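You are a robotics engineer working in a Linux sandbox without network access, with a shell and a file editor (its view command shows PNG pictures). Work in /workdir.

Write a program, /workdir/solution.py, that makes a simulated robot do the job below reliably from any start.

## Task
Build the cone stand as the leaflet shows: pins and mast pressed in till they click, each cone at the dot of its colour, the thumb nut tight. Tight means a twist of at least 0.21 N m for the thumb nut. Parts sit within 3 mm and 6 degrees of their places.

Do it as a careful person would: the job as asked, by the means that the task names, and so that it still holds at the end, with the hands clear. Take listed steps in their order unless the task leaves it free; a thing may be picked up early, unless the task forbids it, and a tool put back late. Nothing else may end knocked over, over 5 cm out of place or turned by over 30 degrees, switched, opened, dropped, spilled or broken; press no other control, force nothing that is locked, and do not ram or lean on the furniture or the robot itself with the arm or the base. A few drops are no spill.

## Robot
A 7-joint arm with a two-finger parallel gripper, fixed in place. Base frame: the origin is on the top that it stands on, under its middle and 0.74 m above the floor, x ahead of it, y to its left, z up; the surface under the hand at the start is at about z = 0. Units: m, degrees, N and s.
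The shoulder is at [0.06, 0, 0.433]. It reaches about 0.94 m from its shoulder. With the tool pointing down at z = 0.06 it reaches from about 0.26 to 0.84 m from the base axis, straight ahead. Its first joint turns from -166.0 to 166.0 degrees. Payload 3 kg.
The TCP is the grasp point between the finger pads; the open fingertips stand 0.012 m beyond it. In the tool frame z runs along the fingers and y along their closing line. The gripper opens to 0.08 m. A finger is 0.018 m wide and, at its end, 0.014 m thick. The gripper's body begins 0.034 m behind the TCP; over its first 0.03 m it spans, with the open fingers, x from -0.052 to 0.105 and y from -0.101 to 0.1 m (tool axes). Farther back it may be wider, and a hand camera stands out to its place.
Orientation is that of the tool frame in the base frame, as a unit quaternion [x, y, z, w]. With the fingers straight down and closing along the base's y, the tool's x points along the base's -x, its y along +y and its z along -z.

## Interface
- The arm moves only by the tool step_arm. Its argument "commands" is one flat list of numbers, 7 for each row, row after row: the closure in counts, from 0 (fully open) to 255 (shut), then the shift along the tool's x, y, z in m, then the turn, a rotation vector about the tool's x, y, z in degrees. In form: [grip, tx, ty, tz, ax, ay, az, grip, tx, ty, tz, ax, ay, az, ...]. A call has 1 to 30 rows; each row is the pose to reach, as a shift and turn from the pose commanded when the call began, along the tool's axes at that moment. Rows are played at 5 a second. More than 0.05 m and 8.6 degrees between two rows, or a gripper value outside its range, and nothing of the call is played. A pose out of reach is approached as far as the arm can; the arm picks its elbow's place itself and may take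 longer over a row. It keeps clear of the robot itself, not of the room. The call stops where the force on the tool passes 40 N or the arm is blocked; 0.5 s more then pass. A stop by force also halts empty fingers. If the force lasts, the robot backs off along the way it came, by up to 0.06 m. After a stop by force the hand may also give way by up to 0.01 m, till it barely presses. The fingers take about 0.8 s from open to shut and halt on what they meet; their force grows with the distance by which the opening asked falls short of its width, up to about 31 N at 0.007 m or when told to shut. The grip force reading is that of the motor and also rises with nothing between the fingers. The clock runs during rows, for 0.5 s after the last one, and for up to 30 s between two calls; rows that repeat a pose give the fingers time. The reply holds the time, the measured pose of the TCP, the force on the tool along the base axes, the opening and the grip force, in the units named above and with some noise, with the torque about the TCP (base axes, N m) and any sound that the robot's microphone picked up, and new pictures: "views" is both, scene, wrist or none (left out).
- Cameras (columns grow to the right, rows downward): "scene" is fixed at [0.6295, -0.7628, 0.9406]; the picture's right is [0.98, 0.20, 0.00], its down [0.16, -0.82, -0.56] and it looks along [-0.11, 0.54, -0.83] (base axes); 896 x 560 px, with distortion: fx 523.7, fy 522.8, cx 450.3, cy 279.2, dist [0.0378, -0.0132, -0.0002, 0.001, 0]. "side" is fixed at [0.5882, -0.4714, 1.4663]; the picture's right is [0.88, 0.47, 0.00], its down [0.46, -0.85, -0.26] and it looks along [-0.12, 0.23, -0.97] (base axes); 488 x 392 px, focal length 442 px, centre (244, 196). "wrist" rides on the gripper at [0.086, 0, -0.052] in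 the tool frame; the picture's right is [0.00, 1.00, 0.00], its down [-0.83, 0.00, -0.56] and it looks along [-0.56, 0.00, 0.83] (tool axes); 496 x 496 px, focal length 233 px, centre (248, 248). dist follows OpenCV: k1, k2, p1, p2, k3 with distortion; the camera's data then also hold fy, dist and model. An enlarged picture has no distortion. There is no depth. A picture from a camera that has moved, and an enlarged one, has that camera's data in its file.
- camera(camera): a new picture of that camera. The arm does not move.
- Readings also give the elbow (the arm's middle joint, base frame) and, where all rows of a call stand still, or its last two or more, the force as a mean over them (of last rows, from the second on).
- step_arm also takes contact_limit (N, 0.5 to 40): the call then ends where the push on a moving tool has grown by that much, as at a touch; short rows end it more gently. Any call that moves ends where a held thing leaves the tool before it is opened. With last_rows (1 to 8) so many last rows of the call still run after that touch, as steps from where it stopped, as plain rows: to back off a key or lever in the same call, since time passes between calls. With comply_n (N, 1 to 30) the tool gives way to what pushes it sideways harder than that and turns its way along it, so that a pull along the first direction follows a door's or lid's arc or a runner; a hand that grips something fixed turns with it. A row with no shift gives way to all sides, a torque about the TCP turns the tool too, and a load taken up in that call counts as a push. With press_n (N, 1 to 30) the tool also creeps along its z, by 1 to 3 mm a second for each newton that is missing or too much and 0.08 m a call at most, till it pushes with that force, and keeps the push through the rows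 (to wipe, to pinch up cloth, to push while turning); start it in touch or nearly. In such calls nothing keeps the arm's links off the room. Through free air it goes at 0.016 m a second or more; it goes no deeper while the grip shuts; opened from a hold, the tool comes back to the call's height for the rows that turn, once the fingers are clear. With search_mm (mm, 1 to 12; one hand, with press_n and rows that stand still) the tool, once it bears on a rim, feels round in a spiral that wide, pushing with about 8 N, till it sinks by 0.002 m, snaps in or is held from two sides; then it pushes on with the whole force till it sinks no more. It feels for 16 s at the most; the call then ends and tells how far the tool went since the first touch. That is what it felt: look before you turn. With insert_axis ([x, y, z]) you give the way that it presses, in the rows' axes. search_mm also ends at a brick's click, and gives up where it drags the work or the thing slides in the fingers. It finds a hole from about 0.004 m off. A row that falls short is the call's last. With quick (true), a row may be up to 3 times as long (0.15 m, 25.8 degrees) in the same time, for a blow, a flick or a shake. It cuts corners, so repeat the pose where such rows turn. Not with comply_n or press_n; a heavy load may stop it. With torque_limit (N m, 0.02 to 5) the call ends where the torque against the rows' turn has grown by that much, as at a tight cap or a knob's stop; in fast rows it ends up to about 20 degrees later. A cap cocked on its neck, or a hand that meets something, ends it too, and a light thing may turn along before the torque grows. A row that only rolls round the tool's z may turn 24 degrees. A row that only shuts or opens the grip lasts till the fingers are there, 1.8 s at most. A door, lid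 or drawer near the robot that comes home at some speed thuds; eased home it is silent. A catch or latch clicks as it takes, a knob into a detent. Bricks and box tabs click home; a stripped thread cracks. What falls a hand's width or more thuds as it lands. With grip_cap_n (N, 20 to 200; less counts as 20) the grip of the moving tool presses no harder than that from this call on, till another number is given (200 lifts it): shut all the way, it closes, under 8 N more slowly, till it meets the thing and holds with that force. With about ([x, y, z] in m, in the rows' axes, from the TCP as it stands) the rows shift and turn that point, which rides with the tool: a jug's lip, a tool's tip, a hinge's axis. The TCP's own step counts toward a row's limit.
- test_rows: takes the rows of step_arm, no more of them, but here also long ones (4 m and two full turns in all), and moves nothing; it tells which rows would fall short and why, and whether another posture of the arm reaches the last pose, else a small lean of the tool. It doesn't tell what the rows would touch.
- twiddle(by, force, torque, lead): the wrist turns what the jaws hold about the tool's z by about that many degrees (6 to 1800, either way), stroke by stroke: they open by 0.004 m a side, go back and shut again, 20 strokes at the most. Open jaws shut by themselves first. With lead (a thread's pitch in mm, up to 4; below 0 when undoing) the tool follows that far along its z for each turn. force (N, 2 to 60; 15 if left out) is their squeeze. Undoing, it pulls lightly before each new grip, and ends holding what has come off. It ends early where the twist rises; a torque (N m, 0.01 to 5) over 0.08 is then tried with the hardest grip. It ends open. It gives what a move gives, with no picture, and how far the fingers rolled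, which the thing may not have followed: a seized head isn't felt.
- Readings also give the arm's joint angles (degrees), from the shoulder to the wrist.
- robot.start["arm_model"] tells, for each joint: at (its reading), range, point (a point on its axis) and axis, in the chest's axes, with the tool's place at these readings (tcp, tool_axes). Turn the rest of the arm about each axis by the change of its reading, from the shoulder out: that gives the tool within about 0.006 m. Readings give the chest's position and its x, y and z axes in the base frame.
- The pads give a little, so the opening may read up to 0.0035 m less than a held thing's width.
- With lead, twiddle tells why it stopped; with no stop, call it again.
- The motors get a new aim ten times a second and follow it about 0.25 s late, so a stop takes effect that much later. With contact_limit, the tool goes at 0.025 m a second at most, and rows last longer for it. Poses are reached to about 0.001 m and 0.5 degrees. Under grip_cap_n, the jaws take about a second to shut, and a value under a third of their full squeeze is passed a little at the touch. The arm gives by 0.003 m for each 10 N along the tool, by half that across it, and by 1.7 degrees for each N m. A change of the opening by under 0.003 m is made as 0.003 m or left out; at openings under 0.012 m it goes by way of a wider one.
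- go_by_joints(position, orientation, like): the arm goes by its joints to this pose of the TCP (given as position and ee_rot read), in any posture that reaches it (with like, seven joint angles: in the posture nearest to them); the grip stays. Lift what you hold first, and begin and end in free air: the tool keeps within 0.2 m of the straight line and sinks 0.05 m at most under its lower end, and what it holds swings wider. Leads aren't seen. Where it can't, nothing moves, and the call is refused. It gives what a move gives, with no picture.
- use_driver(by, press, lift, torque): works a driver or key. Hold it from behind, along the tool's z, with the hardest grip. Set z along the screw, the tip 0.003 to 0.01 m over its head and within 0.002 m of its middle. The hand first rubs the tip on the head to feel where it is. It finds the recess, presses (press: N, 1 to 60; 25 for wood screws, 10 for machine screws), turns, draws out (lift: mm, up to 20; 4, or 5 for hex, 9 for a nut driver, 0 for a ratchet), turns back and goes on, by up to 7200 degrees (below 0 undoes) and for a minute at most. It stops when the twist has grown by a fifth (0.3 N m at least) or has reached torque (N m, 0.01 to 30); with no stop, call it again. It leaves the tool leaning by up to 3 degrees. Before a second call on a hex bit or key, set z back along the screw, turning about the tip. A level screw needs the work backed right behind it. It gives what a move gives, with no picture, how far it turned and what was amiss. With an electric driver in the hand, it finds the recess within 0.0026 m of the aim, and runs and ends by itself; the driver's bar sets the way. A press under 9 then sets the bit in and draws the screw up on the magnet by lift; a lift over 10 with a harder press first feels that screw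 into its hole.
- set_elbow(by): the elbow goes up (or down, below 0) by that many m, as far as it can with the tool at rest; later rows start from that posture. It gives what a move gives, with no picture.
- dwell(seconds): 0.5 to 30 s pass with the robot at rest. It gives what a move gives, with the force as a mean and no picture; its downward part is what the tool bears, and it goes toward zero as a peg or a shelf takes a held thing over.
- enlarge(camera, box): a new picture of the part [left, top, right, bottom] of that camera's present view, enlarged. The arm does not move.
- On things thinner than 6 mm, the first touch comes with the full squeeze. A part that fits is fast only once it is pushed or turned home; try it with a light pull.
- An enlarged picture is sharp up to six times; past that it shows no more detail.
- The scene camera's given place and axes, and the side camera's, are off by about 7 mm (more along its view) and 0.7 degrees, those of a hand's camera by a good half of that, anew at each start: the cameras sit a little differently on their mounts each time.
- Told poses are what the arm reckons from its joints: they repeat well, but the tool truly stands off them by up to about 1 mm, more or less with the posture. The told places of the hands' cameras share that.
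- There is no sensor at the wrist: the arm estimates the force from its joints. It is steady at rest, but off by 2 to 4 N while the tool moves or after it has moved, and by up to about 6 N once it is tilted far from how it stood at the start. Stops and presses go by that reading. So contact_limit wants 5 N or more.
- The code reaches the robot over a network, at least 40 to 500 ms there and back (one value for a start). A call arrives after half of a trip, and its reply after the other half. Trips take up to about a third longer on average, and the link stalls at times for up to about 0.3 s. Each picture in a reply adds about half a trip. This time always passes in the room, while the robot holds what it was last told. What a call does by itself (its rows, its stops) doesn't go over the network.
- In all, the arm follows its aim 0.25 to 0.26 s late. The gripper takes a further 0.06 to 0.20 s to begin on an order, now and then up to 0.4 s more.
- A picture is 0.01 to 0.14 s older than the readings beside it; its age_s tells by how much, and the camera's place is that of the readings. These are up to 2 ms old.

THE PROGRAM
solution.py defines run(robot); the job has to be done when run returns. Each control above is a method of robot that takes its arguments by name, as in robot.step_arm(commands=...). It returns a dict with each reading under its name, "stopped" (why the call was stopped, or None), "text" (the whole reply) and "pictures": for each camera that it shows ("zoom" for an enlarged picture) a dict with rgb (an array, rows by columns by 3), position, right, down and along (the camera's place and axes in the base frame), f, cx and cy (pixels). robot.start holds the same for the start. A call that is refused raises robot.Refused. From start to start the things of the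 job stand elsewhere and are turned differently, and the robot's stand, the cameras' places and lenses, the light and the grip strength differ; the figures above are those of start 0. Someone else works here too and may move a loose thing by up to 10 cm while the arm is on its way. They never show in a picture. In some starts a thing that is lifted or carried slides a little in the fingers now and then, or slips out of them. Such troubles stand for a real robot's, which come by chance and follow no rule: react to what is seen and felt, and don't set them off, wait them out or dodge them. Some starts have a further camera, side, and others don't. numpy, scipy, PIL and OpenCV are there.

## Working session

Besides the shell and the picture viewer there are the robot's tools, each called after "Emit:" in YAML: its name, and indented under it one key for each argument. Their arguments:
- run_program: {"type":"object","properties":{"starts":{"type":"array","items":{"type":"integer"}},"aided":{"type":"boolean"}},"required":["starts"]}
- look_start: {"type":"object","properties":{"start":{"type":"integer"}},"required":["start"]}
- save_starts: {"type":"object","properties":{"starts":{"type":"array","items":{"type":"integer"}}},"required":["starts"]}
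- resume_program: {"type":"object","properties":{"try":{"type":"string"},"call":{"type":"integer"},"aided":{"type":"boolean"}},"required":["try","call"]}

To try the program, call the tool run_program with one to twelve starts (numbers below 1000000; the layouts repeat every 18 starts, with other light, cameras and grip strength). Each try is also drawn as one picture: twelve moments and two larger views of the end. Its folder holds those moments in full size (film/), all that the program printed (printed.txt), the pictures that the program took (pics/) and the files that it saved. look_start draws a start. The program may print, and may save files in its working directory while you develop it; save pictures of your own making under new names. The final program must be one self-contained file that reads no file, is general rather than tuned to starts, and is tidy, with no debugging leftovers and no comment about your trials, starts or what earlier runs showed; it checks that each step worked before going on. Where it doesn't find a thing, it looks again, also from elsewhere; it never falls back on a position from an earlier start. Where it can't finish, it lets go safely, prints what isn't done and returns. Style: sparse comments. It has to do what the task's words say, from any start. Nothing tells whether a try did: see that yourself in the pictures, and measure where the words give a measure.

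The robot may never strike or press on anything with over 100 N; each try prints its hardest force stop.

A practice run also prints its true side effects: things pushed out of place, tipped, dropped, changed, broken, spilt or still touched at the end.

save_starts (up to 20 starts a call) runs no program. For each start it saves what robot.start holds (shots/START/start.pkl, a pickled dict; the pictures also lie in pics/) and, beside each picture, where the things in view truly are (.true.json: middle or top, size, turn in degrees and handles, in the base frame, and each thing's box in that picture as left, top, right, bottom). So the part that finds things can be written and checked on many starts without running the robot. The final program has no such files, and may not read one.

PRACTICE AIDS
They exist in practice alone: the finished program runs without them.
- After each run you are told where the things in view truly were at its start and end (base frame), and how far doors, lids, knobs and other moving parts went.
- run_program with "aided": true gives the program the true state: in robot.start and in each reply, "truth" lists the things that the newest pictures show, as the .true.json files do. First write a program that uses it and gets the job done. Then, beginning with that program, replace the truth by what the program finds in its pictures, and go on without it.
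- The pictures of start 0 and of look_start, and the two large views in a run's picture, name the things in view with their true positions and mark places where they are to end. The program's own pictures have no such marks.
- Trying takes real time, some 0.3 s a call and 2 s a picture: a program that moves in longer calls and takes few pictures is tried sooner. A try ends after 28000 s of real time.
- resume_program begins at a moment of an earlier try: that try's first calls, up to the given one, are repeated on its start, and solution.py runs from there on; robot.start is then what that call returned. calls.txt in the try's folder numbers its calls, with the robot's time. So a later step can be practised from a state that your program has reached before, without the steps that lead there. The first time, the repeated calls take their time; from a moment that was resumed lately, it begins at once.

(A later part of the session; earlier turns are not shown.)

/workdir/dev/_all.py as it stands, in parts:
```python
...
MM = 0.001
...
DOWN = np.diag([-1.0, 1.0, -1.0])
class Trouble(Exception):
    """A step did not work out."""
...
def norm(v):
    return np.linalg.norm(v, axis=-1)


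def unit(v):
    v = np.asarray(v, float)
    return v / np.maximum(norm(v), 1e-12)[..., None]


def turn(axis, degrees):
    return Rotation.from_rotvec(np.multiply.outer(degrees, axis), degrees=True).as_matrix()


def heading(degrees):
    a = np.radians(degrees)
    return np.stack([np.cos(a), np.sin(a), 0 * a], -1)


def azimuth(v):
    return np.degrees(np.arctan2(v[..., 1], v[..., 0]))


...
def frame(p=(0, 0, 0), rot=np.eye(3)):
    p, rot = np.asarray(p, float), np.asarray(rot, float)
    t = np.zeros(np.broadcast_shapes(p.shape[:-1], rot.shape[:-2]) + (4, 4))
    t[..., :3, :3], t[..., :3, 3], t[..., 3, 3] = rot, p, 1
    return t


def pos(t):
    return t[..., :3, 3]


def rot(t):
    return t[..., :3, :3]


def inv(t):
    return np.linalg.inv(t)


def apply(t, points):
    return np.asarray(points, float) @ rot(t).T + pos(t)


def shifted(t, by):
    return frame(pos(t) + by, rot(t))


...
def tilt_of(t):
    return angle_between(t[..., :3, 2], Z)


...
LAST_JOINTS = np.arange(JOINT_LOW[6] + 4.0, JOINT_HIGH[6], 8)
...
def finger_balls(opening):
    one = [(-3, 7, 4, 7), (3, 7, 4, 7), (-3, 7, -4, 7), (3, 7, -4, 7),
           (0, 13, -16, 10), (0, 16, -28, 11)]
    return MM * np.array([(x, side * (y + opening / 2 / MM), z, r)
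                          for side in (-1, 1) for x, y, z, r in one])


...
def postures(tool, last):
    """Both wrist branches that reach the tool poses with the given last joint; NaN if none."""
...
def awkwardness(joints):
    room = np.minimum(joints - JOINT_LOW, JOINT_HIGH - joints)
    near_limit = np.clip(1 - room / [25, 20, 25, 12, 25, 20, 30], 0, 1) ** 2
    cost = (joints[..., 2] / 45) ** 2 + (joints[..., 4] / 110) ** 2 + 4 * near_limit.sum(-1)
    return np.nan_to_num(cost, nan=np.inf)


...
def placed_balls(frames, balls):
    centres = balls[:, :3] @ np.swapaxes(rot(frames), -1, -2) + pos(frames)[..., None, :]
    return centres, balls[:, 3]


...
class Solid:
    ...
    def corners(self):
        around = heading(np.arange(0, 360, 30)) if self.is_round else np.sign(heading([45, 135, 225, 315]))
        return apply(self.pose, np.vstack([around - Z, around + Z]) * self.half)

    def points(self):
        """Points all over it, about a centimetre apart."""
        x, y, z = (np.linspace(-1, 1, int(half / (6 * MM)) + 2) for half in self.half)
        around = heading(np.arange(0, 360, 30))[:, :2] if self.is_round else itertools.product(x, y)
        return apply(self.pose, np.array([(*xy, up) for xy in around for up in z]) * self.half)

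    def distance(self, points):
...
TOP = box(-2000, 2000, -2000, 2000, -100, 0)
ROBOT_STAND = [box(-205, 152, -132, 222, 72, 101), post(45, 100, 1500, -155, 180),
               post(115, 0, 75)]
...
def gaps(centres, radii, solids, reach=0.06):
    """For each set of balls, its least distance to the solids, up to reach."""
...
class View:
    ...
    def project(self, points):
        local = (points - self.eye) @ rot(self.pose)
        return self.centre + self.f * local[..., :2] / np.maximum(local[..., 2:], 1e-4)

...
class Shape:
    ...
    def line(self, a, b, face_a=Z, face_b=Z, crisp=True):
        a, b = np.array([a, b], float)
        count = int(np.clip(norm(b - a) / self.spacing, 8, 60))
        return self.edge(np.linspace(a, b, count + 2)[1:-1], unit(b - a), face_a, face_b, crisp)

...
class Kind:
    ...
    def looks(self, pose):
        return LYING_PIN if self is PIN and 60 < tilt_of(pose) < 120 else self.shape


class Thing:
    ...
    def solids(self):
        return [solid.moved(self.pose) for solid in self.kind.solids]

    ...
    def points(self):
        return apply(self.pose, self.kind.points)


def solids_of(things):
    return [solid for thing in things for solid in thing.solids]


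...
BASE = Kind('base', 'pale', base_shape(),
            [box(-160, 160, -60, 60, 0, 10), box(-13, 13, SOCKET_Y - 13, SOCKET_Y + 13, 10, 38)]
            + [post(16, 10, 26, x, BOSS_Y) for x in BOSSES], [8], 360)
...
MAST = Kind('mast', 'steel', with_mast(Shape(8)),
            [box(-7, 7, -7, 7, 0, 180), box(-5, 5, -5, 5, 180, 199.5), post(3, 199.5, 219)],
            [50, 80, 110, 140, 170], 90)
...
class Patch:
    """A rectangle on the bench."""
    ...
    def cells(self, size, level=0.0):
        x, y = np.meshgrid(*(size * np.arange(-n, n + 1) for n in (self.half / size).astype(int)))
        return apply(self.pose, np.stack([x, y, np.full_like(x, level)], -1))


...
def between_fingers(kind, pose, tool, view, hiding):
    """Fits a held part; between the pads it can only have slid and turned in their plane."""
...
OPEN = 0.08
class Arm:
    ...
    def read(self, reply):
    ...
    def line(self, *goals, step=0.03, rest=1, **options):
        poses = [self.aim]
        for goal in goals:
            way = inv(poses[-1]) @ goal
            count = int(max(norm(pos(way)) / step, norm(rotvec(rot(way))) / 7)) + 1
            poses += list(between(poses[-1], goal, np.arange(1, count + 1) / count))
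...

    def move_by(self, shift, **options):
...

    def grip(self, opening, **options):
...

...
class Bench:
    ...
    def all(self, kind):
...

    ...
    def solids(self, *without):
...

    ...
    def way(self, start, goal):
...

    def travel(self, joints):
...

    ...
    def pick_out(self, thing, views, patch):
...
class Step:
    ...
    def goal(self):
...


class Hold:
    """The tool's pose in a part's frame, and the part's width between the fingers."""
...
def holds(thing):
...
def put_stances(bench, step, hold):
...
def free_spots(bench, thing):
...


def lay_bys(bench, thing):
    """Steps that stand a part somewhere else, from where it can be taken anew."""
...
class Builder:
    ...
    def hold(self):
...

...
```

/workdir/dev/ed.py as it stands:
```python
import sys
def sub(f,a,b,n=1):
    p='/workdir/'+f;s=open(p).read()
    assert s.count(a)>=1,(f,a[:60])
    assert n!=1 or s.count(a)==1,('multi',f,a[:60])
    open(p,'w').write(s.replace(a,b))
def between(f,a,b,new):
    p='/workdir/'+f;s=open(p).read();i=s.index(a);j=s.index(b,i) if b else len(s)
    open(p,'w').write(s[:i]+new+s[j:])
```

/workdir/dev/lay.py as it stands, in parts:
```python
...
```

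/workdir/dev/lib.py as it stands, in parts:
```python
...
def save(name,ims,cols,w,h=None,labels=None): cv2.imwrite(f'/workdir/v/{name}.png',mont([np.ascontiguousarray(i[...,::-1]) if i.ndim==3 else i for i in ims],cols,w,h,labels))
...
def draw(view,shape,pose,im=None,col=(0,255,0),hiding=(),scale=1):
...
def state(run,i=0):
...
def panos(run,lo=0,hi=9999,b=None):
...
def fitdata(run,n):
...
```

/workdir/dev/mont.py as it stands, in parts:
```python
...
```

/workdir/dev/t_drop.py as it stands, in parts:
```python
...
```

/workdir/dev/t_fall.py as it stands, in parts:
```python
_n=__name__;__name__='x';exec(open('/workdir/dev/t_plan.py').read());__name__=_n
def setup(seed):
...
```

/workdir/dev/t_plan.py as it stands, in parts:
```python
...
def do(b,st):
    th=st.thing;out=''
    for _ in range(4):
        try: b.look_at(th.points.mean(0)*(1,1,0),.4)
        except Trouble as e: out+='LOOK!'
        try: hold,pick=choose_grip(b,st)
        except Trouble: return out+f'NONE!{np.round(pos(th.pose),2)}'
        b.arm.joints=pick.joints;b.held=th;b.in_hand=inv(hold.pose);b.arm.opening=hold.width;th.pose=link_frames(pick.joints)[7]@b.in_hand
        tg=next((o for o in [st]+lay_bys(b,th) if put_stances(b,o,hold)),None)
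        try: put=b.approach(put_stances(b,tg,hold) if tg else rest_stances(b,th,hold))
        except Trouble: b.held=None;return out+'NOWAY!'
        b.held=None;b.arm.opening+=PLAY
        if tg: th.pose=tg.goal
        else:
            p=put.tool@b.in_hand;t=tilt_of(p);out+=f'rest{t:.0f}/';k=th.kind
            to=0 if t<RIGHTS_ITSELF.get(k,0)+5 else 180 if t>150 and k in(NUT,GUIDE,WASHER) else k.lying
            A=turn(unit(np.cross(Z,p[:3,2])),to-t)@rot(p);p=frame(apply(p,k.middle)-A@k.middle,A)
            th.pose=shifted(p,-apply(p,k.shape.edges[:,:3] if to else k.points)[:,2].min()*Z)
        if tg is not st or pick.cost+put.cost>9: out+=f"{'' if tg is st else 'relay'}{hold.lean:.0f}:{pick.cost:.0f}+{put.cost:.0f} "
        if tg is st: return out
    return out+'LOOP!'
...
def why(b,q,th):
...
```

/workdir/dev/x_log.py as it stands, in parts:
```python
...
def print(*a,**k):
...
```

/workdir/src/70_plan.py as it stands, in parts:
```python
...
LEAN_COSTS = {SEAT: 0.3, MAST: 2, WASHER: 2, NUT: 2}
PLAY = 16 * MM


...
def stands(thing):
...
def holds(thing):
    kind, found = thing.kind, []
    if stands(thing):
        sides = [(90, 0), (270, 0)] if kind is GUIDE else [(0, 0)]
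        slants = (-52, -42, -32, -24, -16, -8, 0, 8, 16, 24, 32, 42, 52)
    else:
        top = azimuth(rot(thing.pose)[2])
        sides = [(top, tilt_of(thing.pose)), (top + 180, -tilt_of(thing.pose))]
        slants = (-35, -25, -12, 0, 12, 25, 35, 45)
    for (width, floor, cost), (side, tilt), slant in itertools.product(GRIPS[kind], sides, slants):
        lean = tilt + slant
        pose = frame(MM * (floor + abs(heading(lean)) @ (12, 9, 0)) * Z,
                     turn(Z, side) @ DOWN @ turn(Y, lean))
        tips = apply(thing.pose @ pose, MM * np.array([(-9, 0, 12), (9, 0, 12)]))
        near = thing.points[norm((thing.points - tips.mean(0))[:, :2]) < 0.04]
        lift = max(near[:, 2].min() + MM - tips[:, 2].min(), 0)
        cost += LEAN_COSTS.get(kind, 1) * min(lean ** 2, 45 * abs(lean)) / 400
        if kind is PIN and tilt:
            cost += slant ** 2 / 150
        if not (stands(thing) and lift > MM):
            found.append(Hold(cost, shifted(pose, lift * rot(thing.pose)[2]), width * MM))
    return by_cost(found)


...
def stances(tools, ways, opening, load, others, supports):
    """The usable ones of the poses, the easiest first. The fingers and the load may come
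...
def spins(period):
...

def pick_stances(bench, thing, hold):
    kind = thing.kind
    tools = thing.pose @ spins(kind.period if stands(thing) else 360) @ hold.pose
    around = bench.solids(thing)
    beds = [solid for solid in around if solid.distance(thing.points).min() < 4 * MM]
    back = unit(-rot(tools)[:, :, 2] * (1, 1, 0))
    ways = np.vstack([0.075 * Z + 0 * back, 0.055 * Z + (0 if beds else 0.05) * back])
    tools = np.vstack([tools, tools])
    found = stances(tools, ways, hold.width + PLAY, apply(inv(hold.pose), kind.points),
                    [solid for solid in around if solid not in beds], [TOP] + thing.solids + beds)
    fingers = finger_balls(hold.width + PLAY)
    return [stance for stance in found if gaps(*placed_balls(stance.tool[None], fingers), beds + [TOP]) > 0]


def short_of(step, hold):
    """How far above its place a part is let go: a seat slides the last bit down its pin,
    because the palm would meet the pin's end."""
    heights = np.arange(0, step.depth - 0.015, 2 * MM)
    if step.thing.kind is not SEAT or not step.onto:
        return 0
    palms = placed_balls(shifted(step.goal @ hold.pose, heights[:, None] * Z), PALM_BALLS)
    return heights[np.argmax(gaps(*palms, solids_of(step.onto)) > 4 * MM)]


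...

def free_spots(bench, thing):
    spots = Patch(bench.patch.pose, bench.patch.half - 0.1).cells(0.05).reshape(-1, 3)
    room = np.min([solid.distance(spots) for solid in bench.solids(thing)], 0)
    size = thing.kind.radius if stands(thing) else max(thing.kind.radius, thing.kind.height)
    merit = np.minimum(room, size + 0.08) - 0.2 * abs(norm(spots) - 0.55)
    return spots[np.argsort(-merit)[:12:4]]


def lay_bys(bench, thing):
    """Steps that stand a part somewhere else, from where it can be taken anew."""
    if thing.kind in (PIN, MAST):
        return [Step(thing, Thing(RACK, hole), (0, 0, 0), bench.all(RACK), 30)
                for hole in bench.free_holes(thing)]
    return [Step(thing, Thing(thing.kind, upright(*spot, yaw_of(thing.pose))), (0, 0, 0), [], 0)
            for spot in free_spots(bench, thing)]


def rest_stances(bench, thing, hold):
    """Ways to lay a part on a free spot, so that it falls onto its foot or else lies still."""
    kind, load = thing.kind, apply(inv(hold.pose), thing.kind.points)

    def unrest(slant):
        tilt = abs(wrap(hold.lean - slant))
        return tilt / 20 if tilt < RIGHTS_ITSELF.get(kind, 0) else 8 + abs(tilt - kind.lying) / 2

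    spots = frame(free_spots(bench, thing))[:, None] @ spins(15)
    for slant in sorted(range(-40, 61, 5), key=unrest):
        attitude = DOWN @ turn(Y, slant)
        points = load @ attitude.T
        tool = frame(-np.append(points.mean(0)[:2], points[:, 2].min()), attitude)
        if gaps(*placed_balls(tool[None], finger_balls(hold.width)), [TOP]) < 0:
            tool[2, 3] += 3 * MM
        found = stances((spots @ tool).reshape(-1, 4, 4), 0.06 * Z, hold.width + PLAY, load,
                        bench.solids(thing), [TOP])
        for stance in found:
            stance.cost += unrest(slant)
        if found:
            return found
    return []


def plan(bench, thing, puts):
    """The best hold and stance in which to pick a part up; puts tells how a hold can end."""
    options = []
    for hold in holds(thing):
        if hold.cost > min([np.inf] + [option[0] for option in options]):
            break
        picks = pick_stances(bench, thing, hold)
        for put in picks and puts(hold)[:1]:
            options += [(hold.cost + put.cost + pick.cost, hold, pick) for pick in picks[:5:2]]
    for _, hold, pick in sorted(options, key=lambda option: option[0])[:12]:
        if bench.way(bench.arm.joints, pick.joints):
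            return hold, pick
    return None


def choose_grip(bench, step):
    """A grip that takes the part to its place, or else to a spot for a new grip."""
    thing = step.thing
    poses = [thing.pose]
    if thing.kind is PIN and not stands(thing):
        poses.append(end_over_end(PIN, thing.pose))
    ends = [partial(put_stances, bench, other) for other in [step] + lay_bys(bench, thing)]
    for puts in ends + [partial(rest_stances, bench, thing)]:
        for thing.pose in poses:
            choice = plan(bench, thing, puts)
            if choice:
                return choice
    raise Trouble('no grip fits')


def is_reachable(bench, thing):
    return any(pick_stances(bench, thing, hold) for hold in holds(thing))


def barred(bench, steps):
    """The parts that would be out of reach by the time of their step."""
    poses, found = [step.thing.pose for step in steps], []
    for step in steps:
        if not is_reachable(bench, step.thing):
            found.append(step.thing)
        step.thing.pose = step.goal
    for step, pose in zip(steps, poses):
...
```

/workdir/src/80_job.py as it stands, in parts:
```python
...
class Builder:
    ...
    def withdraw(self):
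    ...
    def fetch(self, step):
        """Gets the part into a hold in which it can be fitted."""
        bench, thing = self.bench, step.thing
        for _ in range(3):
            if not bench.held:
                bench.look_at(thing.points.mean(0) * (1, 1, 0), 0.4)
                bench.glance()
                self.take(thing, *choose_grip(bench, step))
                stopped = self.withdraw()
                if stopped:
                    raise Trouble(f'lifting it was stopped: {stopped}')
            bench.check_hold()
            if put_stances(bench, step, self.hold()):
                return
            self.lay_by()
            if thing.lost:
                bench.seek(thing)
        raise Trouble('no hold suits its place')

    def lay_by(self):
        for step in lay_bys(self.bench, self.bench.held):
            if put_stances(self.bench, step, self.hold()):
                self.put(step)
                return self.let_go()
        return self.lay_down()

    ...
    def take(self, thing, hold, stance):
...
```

```bash
cd /workdir; cat > /tmp/e.py <<'E'
import sys;sys.path.insert(0,'dev')
from ed import *
between('src/70_plan.py','def pick_stances(','def short_of','''def pick_stances(bench, thing, hold):
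    kind = thing.kind
    rolls = [0] if kind.period else [0, -12, 12, -22, 22]
    tools = thing.pose @ (spins(kind.period) if stands(thing) else frame(rot=turn(Z, rolls))) @ hold.pose
    around = bench.solids(thing)
    beds = [solid for solid in around if solid.distance(thing.points).min() < 4 * MM]
    is_socketed = any(bed.corners()[:, 2].max() > thing.points[:, 2].min() + 5 * MM for bed in beds)
    back = unit(-rot(tools)[:, :, 2] * (1, 1, 0))
    ways = np.vstack([0.075 * Z + 0 * back, 0.055 * Z + (0 if is_socketed else 0.05) * back])
    tools = np.vstack([tools, tools])
    free = gaps(*placed_balls(tools, finger_balls(hold.width + PLAY)), beds + [TOP]) > 0
    if not free.any():
        return []
    return stances(tools[free], ways[free], hold.width + PLAY, apply(inv(hold.pose), kind.points),
                   [solid for solid in around if solid not in beds], [TOP] + thing.solids + beds)


''')
sub('src/70_plan.py','slants = (-35, -25, -12, 0, 12, 25, 35, 45)','slants = (-35, -27, -20, -10, 0, 10, 20, 30, 38, 45, 52)')
E
python /tmp/e.py; F=$(grep '!' /tmp/fall.txt | awk '{printf $1","}'); timeout 570 python dev/t_fall.py "[$F]" > /tmp/fall2.txt; grep -c '!' /tmp/fall2.txt; cat /tmp/fall2.txt | cut -c1-120
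```

```text
31
  1 7 seat t127 [0.62 0.28 0.02] NONE![0.62 0.27 0.02] 1s
  9 6 seat t127 [ 0.23 -0.06  0.02] rest127/relay157:8+9 rest40/relay100:4+4  21s
 10 12 mast t90 [0.43 0.46 0.02] NONE![0.54 0.51 0.02] 1s
 15 14 wash t0 [0.45 0.27 0.01] NONE![0.45 0.27 0.01] 1s
 16 8 yell t93 [0.86 0.13 0.02] rest93/relay93:12+9  6s
 18 14 wash t0 [ 0.5  -0.16  0.01] NONE![ 0.5  -0.16  0.01] 1s
 25 8 yell t93 [ 0.6  -0.62  0.02] rest93/relay-103:2+11 rest93/relay103:3+11 rest93/relay103:3+11 rest93/relay103:3+11 
 26 13 thre t0 [0.55 0.3  0.02] NONE![0.56 0.26 0.01] 1s
 33 14 wash t0 [0.41 0.33 0.01] NONE![0.41 0.33 0.01] 0s
 35 1 pin t90 [0.41 0.43 0.  ] NONE![0.41 0.38 0.  ] 2s
 36 6 seat t127 [ 0.56 -0.23  0.03] NONE![ 0.55 -0.23  0.03] 1s
 39 15 thum t0 [ 0.22 -0.58  0.02] NONE![ 0.22 -0.58  0.01] 1s
 41 10 red  t93 [ 0.67 -0.53  0.02] 93:5+4  2s
 53 12 mast t90 [0.53 0.33 0.02] NONE![0.63 0.27 0.02] 2s
 54 4 seat t127 [ 0.44 -0.08  0.03] NONE![ 0.45 -0.08  0.03] 1s
 59 12 mast t90 [ 0.59 -0.06  0.01] NONE![0.52 0.04 0.01] 1s
 60 2 pin t90 [ 0.67 -0.    0.01] rest90/relay-60:6+9  5s
 64 8 yell t93 [0.89 0.33 0.02] NONE![0.86 0.28 0.03] 1s
 66 15 thum t180 [ 0.31 -0.4   0.01] NONE![ 0.31 -0.4   0.01] 0s
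 67 12 mast t90 [ 0.37 -0.35  0.01] rest90/relay100:3+9 rest90/relay110:1+9 rest90/relay110:1+9 rest90/relay110:1+9 LOOP
 69 0 pin t90 [0.21 0.34 0.  ] NONE![0.16 0.33 0.  ] 1s
 70 10 red  t93 [0.82 0.31 0.02] 93:6+4  2s
 75 10 red  t93 [ 0.22 -0.78  0.02] 93:7+4  3s
 81 0 pin t90 [ 0.63 -0.18  0.  ] NONE![ 0.67 -0.22  0.  ] 1s
 87 9 gree t93 [0.76 0.33 0.02] rest93/relay93:5+9  6s
 89 13 thre t0 [0.52 0.17 0.01] NONE![0.51 0.21 0.  ] 0s
 91 11 blue t93 [0.65 0.42 0.03]  2s
 93 15 thum t180 [ 0.32 -0.48  0.01] NONE![ 0.32 -0.48  0.01] 1s
 95 7 seat t127 [ 0.72 -0.22  0.02] NONE![ 0.72 -0.23  0.02] 1s
 99 15 thum t0 [ 0.52 -0.23  0.02] NONE![ 0.52 -0.23  0.01] 1s
102 7 seat t127 [ 0.31 -0.37  0.02] NONE![ 0.31 -0.38  0.02] 0s
106 8 yell t93 [0.86 0.12 0.02] rest93/relay103:6+9  7s
109 8 yell t93 [0.74 0.23 0.02] NONE![0.79 0.2  0.03] 1s
119 6 seat t127 [0.45 0.17 0.03] NONE![0.44 0.16 0.03] 1s
121 4 seat t127 [ 0.13 -0.1   0.02] NONE![ 0.14 -0.1   0.02] 1s
124 14 wash t0 [0.46 0.29 0.01] NONE![0.46 0.29 0.01] 1s
126 4 seat t127 [ 0.18 -0.    0.02] NONE![ 0.17 -0.01  0.02] 1s
127 8 yell t93 [0.71 0.28 0.02]  2s
128 11 blue t93 [0.71 0.4  0.02] NONE![0.65 0.39 0.03] 1s
131 7 seat t127 [ 0.66 -0.22  0.03] rest127/relay-127:3+9 rest47/relay-82:3+4  16s
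134 12 mast t90 [0.48 0.28 0.02] NONE![0.59 0.34 0.02] 1s
139 7 seat t127 [ 0.3  -0.49  0.03] NONE![ 0.3  -0.49  0.03] 1s
```

```bash
cd /workdir; cat > dev/t_map.py <<'E'
_m=__name__;__name__='x';exec(open('/workdir/dev/t_fall.py').read());__name__=_m
def topview(b,th,half=.25,n=320,c=None):
    im=np.full((n,n,3),255,np.uint8);c=th.points.mean(0) if c is None else c
    def px(P): return np.stack([n/2-(P[:,1]-c[1])/half*n/2,n/2-(P[:,0]-c[0])/half*n/2],1).astype(np.int32)
    for S,col in [(b.fixed,(200,200,255)),(ROBOT_STAND,(200,255,200))]+[([s],(int(220-min(s.corners()[:,2].max(),.22)*900),)*3) for s in sorted(solids_of(t for t in b.things if t is not th),key=lambda s:s.corners()[:,2].max())]+[(th.solids,(255,0,0))]:
        for s in S: cv2.fillConvexPoly(im,cv2.convexHull(px(s.corners())),col)
    cv2.line(im,(n//2,n//2),tuple(map(int,px((c-.06*unit(c))[None])[0])),(0,160,0),1)
    return im
if __name__=='__main__':
    L=eval(sys.argv[1]);save('a',[topview(b,st.thing) for b,st,_,_ in map(setup,L)],8,240,labels=[str(s) for s in L])
E
F=$(grep '!\|LOOP\|^ 25' /tmp/fall2.txt | awk '{printf $1","}'); python dev/t_map.py "[$F]"
```

```text
(no output)
```

View /workdir/v/a.png

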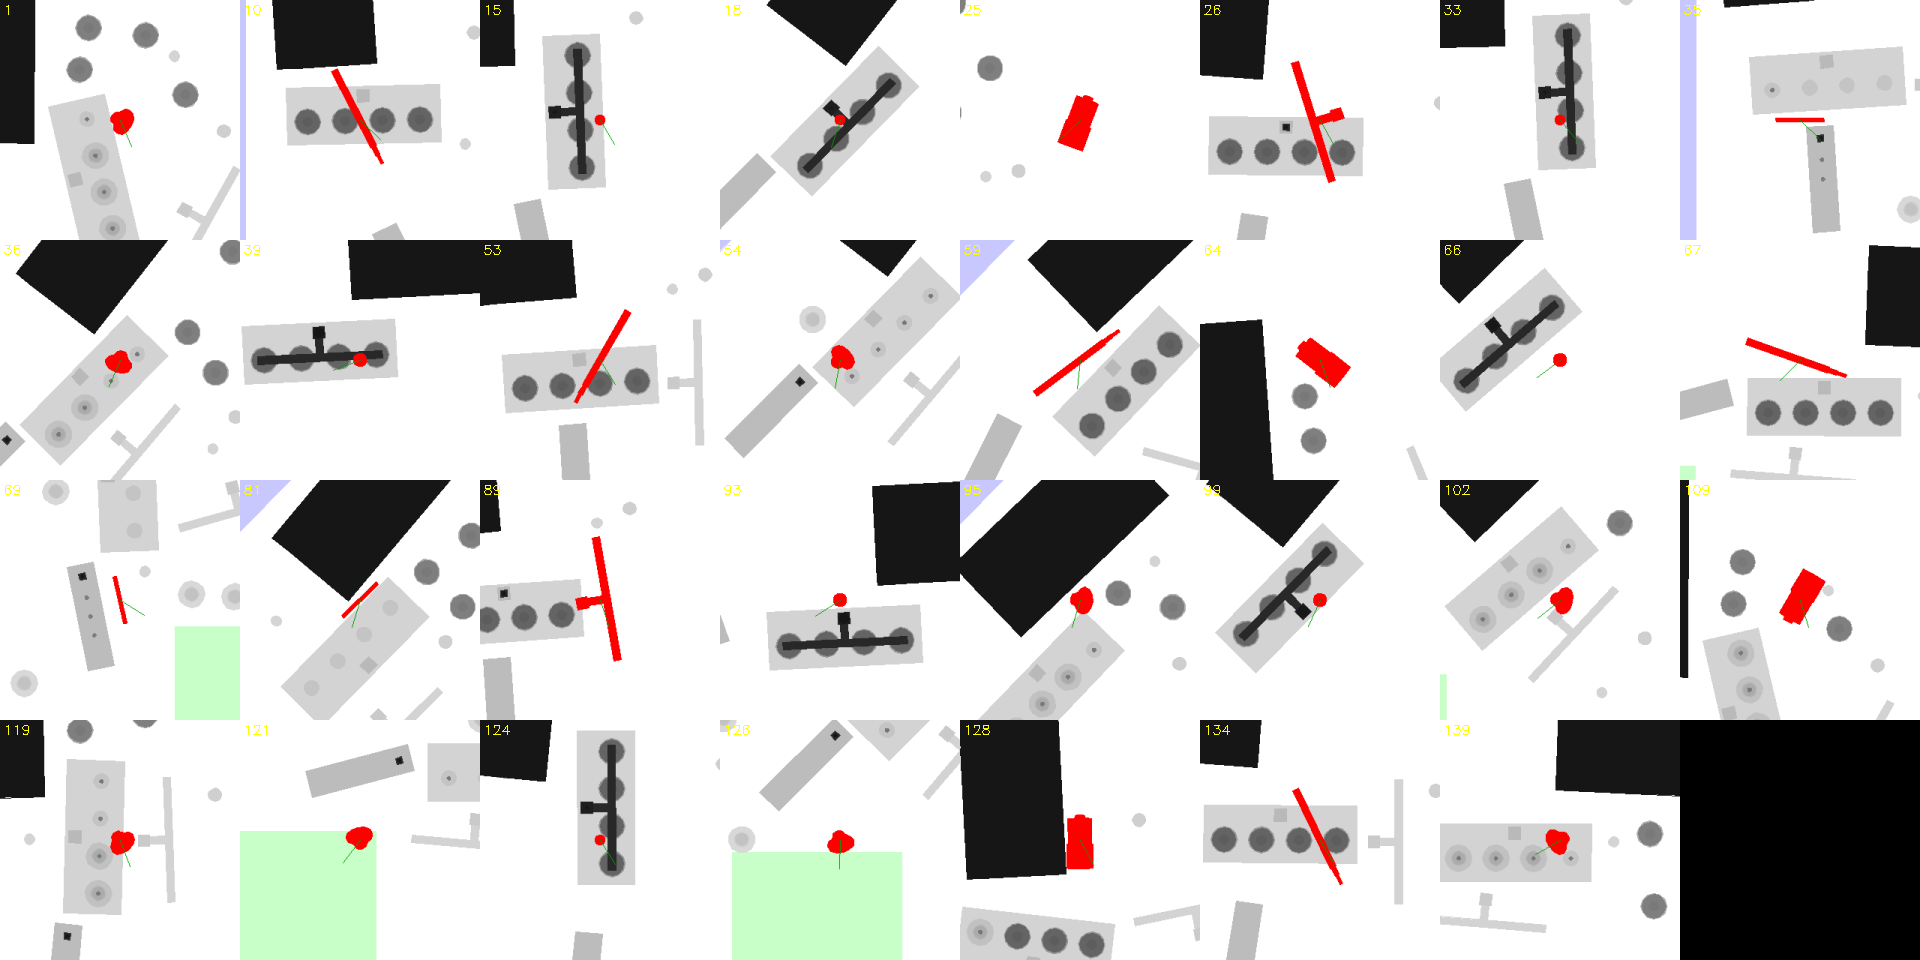

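```bash
cd /workdir; cat > /tmp/b.py <<'E'
__name__='x';exec(open('/workdir/dev/t_fall.py').read())
for seed in (25,67,1):
    b,st,i,t=setup(seed);th=st.thing;print(seed,free_spots(b,th)[:,:2].round(2).tolist(),pos(st.goal).round(2))
    for h in sorted(holds(th),key=lambda h:h.lean):
        if h.width in(.046,.01,.03) and h.cost<14 and (pos(h.pose)[2]<.088 or th.kind is MAST):
            P=pick_stances(b,th,h)
            if P: print(f' L{h.lean:.0f}',len(P),[len(put_stances(b,o,h)) for o in [st]+lay_bys(b,th)],end=';')
    print()
    if seed==67:
        for L in (50,70,90):
          h=[h for h in holds(th) if abs(h.lean-L)<3 and h.width==.01][0]
          for T in st.goal@spins(90)@h.pose:
            Q=postures(T[None,None],LAST_JOINTS).reshape(-1,7);Q=Q[np.isfinite(awkwardness(Q))]
            print(L,T[:3,2].round(1),len(Q),(round(awkwardness(Q).min(),1),why(b,Q[awkwardness(Q).argmin()],th)) if len(Q) else '')
E
python /tmp/b.py
```

```text
25 [[0.15, -0.19], [0.11, -0.15], [0.11, 0.13]] [ 0.48 -0.06  0.03]

67 [[-0.02, -0.87], [0.08, -0.92], [0.09, -0.82]] [ 0.31 -0.4   0.01]
Traceback (most recent call last):
  File "/tmp/b.py", line 11, in <module>
    h=[h for h in holds(th) if abs(h.lean-L)<3 and h.width==.01][0]
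      ~~~~~~~~~~~~~~~~~~~~~~~~~~~~~~~~~~~~~~~~~~~~~~~~~~~~~~~~~~^^^
IndexError: list index out of range
```

```bash
cd /workdir; cat > /tmp/e.py <<'E'
import sys;sys.path.insert(0,'dev')
from ed import *
between('src/70_plan.py','def free_spots(','def lay_bys','''def remoteness(points):
    off = abs(norm(points[..., :2]) - 0.55)
    return 0.2 * off + np.maximum(off - 0.15, 0)


def free_spots(bench, thing, needed):
    spots = Patch(bench.patch.pose, bench.patch.half - 0.1).cells(0.05).reshape(-1, 3)
    room = np.min([solid.distance(spots) for solid in bench.solids(thing)], 0)
    return spots[np.argsort(remoteness(spots) - np.minimum(room, needed))[:12:4]]


''')
sub('src/70_plan.py','for spot in free_spots(bench, thing)]','for spot in free_spots(bench, thing, thing.kind.radius + 0.1)]')
sub('src/70_plan.py','frame(free_spots(bench, thing))[:, None]','frame(free_spots(bench, thing, 0.18))[:, None]')
sub('src/70_plan.py','''    raise Trouble('no grip fits')


''','''    return None


def sweeps(bench, thing):
    """Stances from which the shut fingers can push a part into the open, each with the push."""
    points, around, fingers = thing.points, bench.solids(thing), finger_balls(0)
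    middle, floor = points.mean(0), max(points[:, 2].min(), 0)
    walls = [s for s in around + ROBOT_STAND if s.corners()[:, 2].max() > floor + 5 * MM]
    at_rest = min(gaps(points[None], 0 * points[:, 0], walls)[0], 0) - MM
    options = []
    for push in SWEEP * heading(np.arange(0, 360, 15)):
        path = points + np.linspace(0, 1, 8)[:, None, None] * push
        end = apply(inv(bench.patch.pose), middle + push)
        if gaps(path, 0 * points[:, 0], walls).min() > at_rest and all(abs(end[:2]) < bench.patch.half - 0.08):
            room = min(wall.distance(middle + push) for wall in walls)
            options.append((remoteness(middle + push) - min(room, 0.15), push))
    for _, push in sorted(options, key=lambda option: option[0]):
        line = middle - np.arange(0, 0.15, 2 * MM)[:, None] * unit(push)
        clear = norm((line[:, None] - points)[..., :2]).min(1) > 0.026
        tips = line[clear.argmax()] * (1, 1, 0) + (floor + 4.5 * MM) * Z
        tools = np.vstack([frame(tips) @ spins(15) @ frame(abs(heading(slant)[1]) * 6 * MM * Z, DOWN @ turn(Y, slant))
                           @ frame(-12 * MM * Z) for slant in (-20, 0, 20, 35, 48)])
        reach = push + 0.015 * unit(push)
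        for along in stances(tools, reach, 0, None, around, [TOP])[:10]:
            for stance in stances(along.tool[None], 0.07 * Z, 0, None, around, [TOP] + thing.solids):
                yield stance, reach


''')
sub('src/70_plan.py',", around, fingers = thing.points, bench.solids(thing), finger_balls(0)",", around = thing.points, bench.solids(thing)")
sub('src/70_plan.py','PLAY = 16 * MM\n','PLAY, SWEEP = 16 * MM, 70 * MM\n')
sub('src/80_job.py','''                self.take(thing, *choose_grip(bench, step))
''','''                choice = choose_grip(bench, step)
                if not choice:
                    self.sweep(thing)
                    raise Trouble('there was no room to grip it')
                self.take(thing, *choice)
''')
sub('src/80_job.py','''    def lay_by(self):''','''    def sweep(self, thing):
        arm, bench = self.arm, self.bench
        for stance, push in itertools.islice(sweeps(bench, thing), 8):
            if bench.way(arm.joints, stance.joints):
                bench.travel(stance.joints)
                arm.grip(0)
                self.way_out, thing.lost = arm.aim, True
                if not arm.line(stance.tool, step=5 * MM, contact_limit=10):
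                    arm.move_by(push, step=4 * MM, contact_limit=12)
                    self.way_out = shifted(arm.aim, 0.07 * Z - 0.1 * push)
                self.withdraw()
                return arm.grip(OPEN / 2)

    def lay_by(self):''')
sub('dev/t_plan.py','''        try: hold,pick=choose_grip(b,st)
        except Trouble: return out+f'NONE!{np.round(pos(th.pose),2)}'
''','''        ch=choose_grip(b,st)
        if not ch:
            sw=next((s for s in itertools.islice(sweeps(b,th),8) if b.way(b.arm.joints,s[0].joints)),None)
            if not sw: return out+f'NONE!{np.round(pos(th.pose),2)}'
            th.pose=shifted(th.pose,sw[1]*.85);out+='sweep ';k=th.kind
            if b.all(BASE)[0].solids[0].distance(th.points.mean(0)*(1,1,0))>0: th.pose=shifted(th.pose,-apply(th.pose,k.points if stands(th) else k.shape.edges[:,:3])[:,2].min()*Z)
            continue
        hold,pick=ch
''')
sub('dev/t_plan.py','for _ in range(4):','for _ in range(6):')
E
python /tmp/e.py; F=$(grep '!\|LOOP\|^ 25' /tmp/fall2.txt | awk '{printf $1","}'); timeout 570 python dev/t_fall.py "[$F]" > /tmp/fall3.txt; grep -c '!' /tmp/fall3.txt; cat /tmp/fall3.txt | cut -c1-130
```

```text
21
  1 7 seat t127 [0.62 0.28 0.02] sweep rest127/relay157:4+9 rest59/relay-89:4+4  14s
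 10 12 mast t90 [0.43 0.46 0.02] NONE![0.54 0.51 0.02] 1s
 15 14 wash t0 [0.45 0.27 0.01] NONE![0.45 0.27 0.01] 1s
 18 14 wash t0 [ 0.5  -0.16  0.01] NONE![ 0.5  -0.16  0.01] 1s
 25 8 yell t93 [ 0.6  -0.62  0.02] rest93/relay-103:2+9  7s
 26 13 thre t0 [0.55 0.3  0.02] sweep  4s
 33 14 wash t0 [0.41 0.33 0.01] NONE![0.41 0.33 0.01] 1s
 35 1 pin t90 [0.41 0.43 0.  ] NONE![0.41 0.38 0.  ] 2s
 36 6 seat t127 [ 0.56 -0.23  0.03] NONE![ 0.55 -0.23  0.03] 1s
 39 15 thum t0 [ 0.22 -0.58  0.02] NONE![ 0.22 -0.58  0.01] 1s
 53 12 mast t90 [0.53 0.33 0.02] NONE![0.63 0.27 0.02] 2s
 54 4 seat t127 [ 0.44 -0.08  0.03] NONE![ 0.45 -0.08  0.03] 1s
 59 12 mast t90 [ 0.59 -0.06  0.01] sweep sweep sweep sweep sweep sweep LOOP! 7s
 64 8 yell t93 [0.89 0.33 0.02] NONE![0.86 0.28 0.03] 2s
 66 15 thum t180 [ 0.31 -0.4   0.01] sweep rest103/relay-128:2+15 rest8/relay63:4+2  15s
 67 12 mast t90 [ 0.37 -0.35  0.01] rest90/relay100:3+9  6s
 69 0 pin t90 [0.21 0.34 0.  ] sweep NONE![0.19 0.37 0.  ] 3s
 81 0 pin t90 [ 0.63 -0.18  0.  ] NONE![ 0.67 -0.22  0.  ] 1s
 89 13 thre t0 [0.52 0.17 0.01] sweep  3s
 93 15 thum t180 [ 0.32 -0.48  0.01] sweep sweep rest98/relay153:8+15 rest8/relay63:4+2  15s
 95 7 seat t127 [ 0.72 -0.22  0.02] NONE![ 0.72 -0.23  0.02] 1s
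 99 15 thum t0 [ 0.52 -0.23  0.02] NONE![ 0.52 -0.23  0.01] 1s
102 7 seat t127 [ 0.31 -0.37  0.02] NONE![ 0.31 -0.38  0.02] 1s
109 8 yell t93 [0.74 0.23 0.02] sweep  4s
119 6 seat t127 [0.45 0.17 0.03] sweep sweep sweep rest127/relay172:7+9 rest59/relay-89:4+4  19s
121 4 seat t127 [ 0.13 -0.1   0.02] NONE![ 0.14 -0.1   0.02] 1s
124 14 wash t0 [0.46 0.29 0.01] NONE![0.46 0.29 0.01] 1s
126 4 seat t127 [ 0.18 -0.    0.02] sweep rest52/relay-82:8+4  6s
128 11 blue t93 [0.71 0.4  0.02] sweep sweep NONE![0.79 0.38 0.03] 6s
134 12 mast t90 [0.48 0.28 0.02] sweep sweep NONE![0.59 0.34 0.01] 8s
139 7 seat t127 [ 0.3  -0.49  0.03] NONE![ 0.3  -0.49  0.03] 1s
```

```bash
cd /workdir; cat > /tmp/e.py <<'E'
import sys;sys.path.insert(0,'dev')
from ed import *
sub('src/70_plan.py','room = min(wall.distance(middle + push) for wall in walls)','room = min(wall.distance(middle + push + 0.08 * Z) for wall in walls)')
E
python /tmp/e.py; timeout 570 python dev/t_fall.py "[1,35,59,69,81,95,102,119,128,109,93]" | cut -c1-130; timeout 400 python dev/t_drop.py "013*/drop*.pkl"
```

```text
  1 7 seat t127 [0.62 0.28 0.02] sweep rest127/relay157:4+9 rest59/relay-89:4+4  14s
 35 1 pin t90 [0.41 0.43 0.  ] NONE![0.41 0.38 0.  ] 2s
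 59 12 mast t90 [ 0.59 -0.06  0.01] sweep sweep sweep sweep sweep sweep LOOP! 7s
 69 0 pin t90 [0.21 0.34 0.  ] sweep NONE![0.19 0.37 0.  ] 3s
 81 0 pin t90 [ 0.63 -0.18  0.  ] NONE![ 0.67 -0.22  0.  ] 1s
 95 7 seat t127 [ 0.72 -0.22  0.02] NONE![ 0.72 -0.23  0.02] 1s
102 7 seat t127 [ 0.31 -0.37  0.02] NONE![ 0.31 -0.38  0.02] 1s
119 6 seat t127 [0.45 0.17 0.03] sweep sweep sweep sweep sweep sweep LOOP! 5s
128 11 blue t93 [0.71 0.4  0.02] sweep sweep NONE![0.79 0.38 0.03] 5s
109 8 yell t93 [0.74 0.23 0.02] sweep  4s
 93 15 thum t180 [ 0.32 -0.48  0.01] sweep sweep rest115/relay170:2+22 rest8/relay63:4+2  15s
00/drop00 pin None [0.36 0.33 0.31] 23s
16/drop00 pin None [0.27 0.26 0.23] 23s
00/drop01 pin None [0.48 0.47 0.46] 20s
16/drop01 pin None [0.35 0.35 0.34] 17s
10/drop01 pin None [0.43 0.37 0.37] 13s
00/drop02 pin None [0.38 0.38 0.35] 22s
16/drop02 pin None [0.41 0.39 0.35] 19s
10/drop02 pin None [0.38 0.37 0.37] 14s
00/drop04 seat (array([ 0.349, -0.068,  0.019]), 12) [0.76 0.75 0.75] 22s
16/drop04 seat (array([0.274, 0.161, 0.014]), 5) [0.85 0.85 0.85] 16s
10/drop04 seat (array([0.345, 0.052, 0.013]), 0) [0.82 0.82 0.82] 17s
10/drop05 seat (array([0.345, 0.052, 0.013]), 0) [0.83 0.8  0.8 ] 17s
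10/drop06 seat (array([0.245, 0.255, 0.013]), 0) [0.83 0.83 0.83] 19s
10/drop08 yellow cone (array([0.796, 0.161, 0.024]), 93) [0.85 0.85 0.85] 16s
00/drop09 green cone (array([ 0.509, -0.334,  0.059]), 0) [0.88 0.88 0.88] 17s
16/drop09 green cone (array([0.593, 0.118, 0.023]), 93) [0.87 0.87 0.87] 15s
00/drop12 mast (array([ 0.476, -0.087,  0.127]), 0) [0.6  0.6  0.57] 103s
16/drop12 mast (array([0.4  , 0.32 , 0.017]), 90) [0.66 0.66 0.65] 67s
10/drop12 mast (array([0.199, 0.397, 0.152]), 0) [0.66 0.66 0.66] 50s
00/drop13 thread guide (array([ 0.373, -0.253,  0.006]), 0) [0.82 0.82 0.82] 59s
10/drop13 thread guide (array([0.586, 0.121, 0.006]), 0) [0.83 0.83 0.83] 57s
00/drop14 washer (array([ 0.428, -0.327,  0.014]), 2) [0.92 0.91 0.91] 4s
16/drop14 washer (array([0.48 , 0.438, 0.004]), 3) [0.96 0.95 0.92] 4s
```

View /workdir/v/a.png

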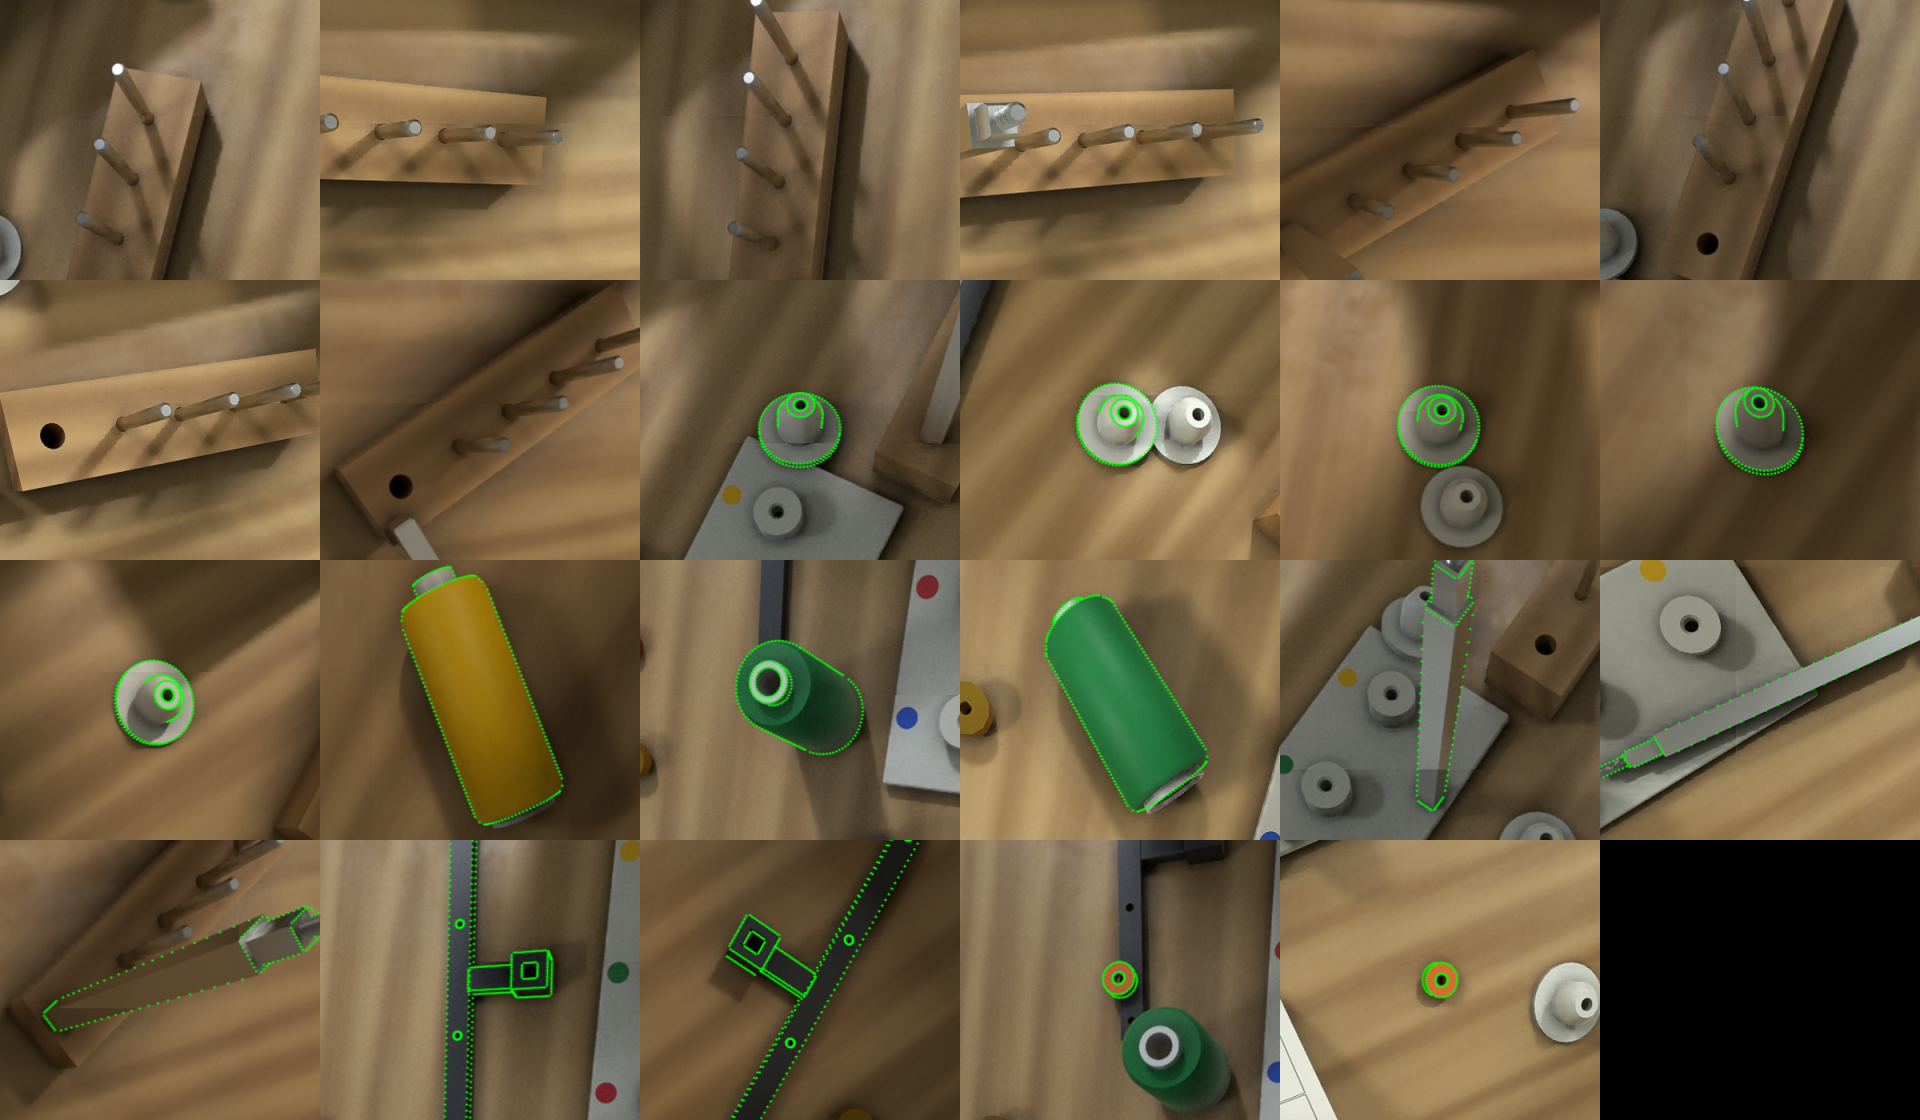

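```bash
cd /workdir; cat > /tmp/a.py <<'E'
exec(open('/workdir/dev/lib.py').read())
def one(a):
    run,n=a
    b=state(run,n);th=b.things[b.tag];V=panos(run,n,n+34,b)
    last=th.points.mean(0)*(1,1,0);t=time.time()
    p=b.pick_out(th,V[:3],Patch(frame(last),(.2,.2)));print(run,th.kind.name,None if p is None else (pos(p)/MM,round(tilt_of(p),1),round(azimuth(p[:3,2]))),round(time.time()-t),flush=True)
    v=V[0];im=v.rgb if p is None else draw(v,th.kind.looks(p),p);c=v.project(last if p is None else apply(p,th.kind.middle)).astype(int)
    return np.pad(im,((300,300),(300,300),(0,0)))[c[1]:c[1]+600,c[0]:c[0]+600]
from multiprocessing import Pool
with Pool(2) as P: ims=P.map(one,(('016_start108',512),('016_start148',1192),('016_start168',200),('016_start207',294),('016_start207',160),('016_start108',92)),1)
save('a',ims,3,450)
for run,ns in (('108',(7,9,24,26,28,39,41,43,45)),('148',(22,24,26)),('207',(22,24,29,31))):
    for n in ns:
        v,k,g,p,h=fitdata('016_start'+run,n);T=v.tool;q,sc=between_fingers(k,g,T,v,h);d=inv(T)@q
        print(run,n,round(sc,2),'lean old/guess/new',[round(Hold(0,inv(inv(T)@x),0).lean,1) for x in (p,g,q)],'tip',(pos(d)/MM).round(1))
E
python /tmp/a.py
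```

```text
016_start148 thumb nut (array([604.7619, 121.4635,  18.3913]), np.float64(174.2), -158) 6
016_start108 seat (array([283.5209, -57.6596,  24.7577]), np.float64(127.0), -77) 20
016_start168 pin (array([374.2511, 127.6313,   4.    ]), np.float64(90.0), 20) 21
016_start207 pin (array([565.0814, -79.1353,   4.225 ]), np.float64(68.5), -137) 40
016_start207 pin (array([ 478.4136, -129.3536,   14.    ]), np.float64(90.0), 63) 37
016_start108 pin (array([396.0149, -28.0591,  14.069 ]), np.float64(89.1), -18) 40
108 7 0.88 lean old/guess/new [np.float64(-59.5), np.float64(-55.1), np.float64(-50.6)] tip [57.6 -2.  60.9]
108 9 0.8 lean old/guess/new [np.float64(-59.6), np.float64(-59.5), np.float64(-59.6)] tip [60.3 -1.8 51.5]
108 24 0.86 lean old/guess/new [np.float64(60.7), np.float64(78.2), np.float64(78.7)] tip [-69.7  -0.   23.6]
108 26 0.74 lean old/guess/new [np.float64(78.7), np.float64(60.7), np.float64(78.7)] tip [-70.1   0.1  24.1]
108 28 0.67 lean old/guess/new [np.float64(78.7), np.float64(78.7), np.float64(78.7)] tip [-70.1   0.4  24.2]
108 39 0.83 lean old/guess/new [np.float64(50.6), np.float64(65.0), np.float64(65.0)] tip [-67.6  -0.2  46.2]
108 41 0.61 lean old/guess/new [np.float64(55.6), np.float64(50.6), np.float64(55.6)] tip [-59.8   0.3  60.7]
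108 43 0.6 lean old/guess/new [np.float64(64.9), np.float64(55.6), np.float64(55.6)] tip [-59.8   0.5  60.5]
108 45 0.79 lean old/guess/new [np.float64(65.0), np.float64(64.9), np.float64(65.0)] tip [-67.7   0.3  46.3]
148 22 0.71 lean old/guess/new [np.float64(53.3), np.float64(78.3), np.float64(79.5)] tip [-73.   -0.   25.4]
148 24 0.73 lean old/guess/new [np.float64(79.7), np.float64(53.3), np.float64(79.7)] tip [-73.8   0.3  26.4]
148 26 0.52 lean old/guess/new [np.float64(79.7), np.float64(79.7), np.float64(79.7)] tip [-73.9   0.3  26.1]
207 22 0.83 lean old/guess/new [np.float64(-44.7), np.float64(-44.7), np.float64(-44.6)] tip [47.2 -2.9 66.5]
207 24 0.77 lean old/guess/new [np.float64(-50.0), np.float64(-44.7), np.float64(-44.7)] tip [47.8 -2.3 66.4]
207 29 0.89 lean old/guess/new [np.float64(-67.7), np.float64(-49.9), np.float64(-49.8)] tip [48.6  2.7 60.6]
207 31 0.88 lean old/guess/new [np.float64(-41.1), np.float64(-67.7), np.float64(-41.1)] tip [45.4  2.5 67.2]
```

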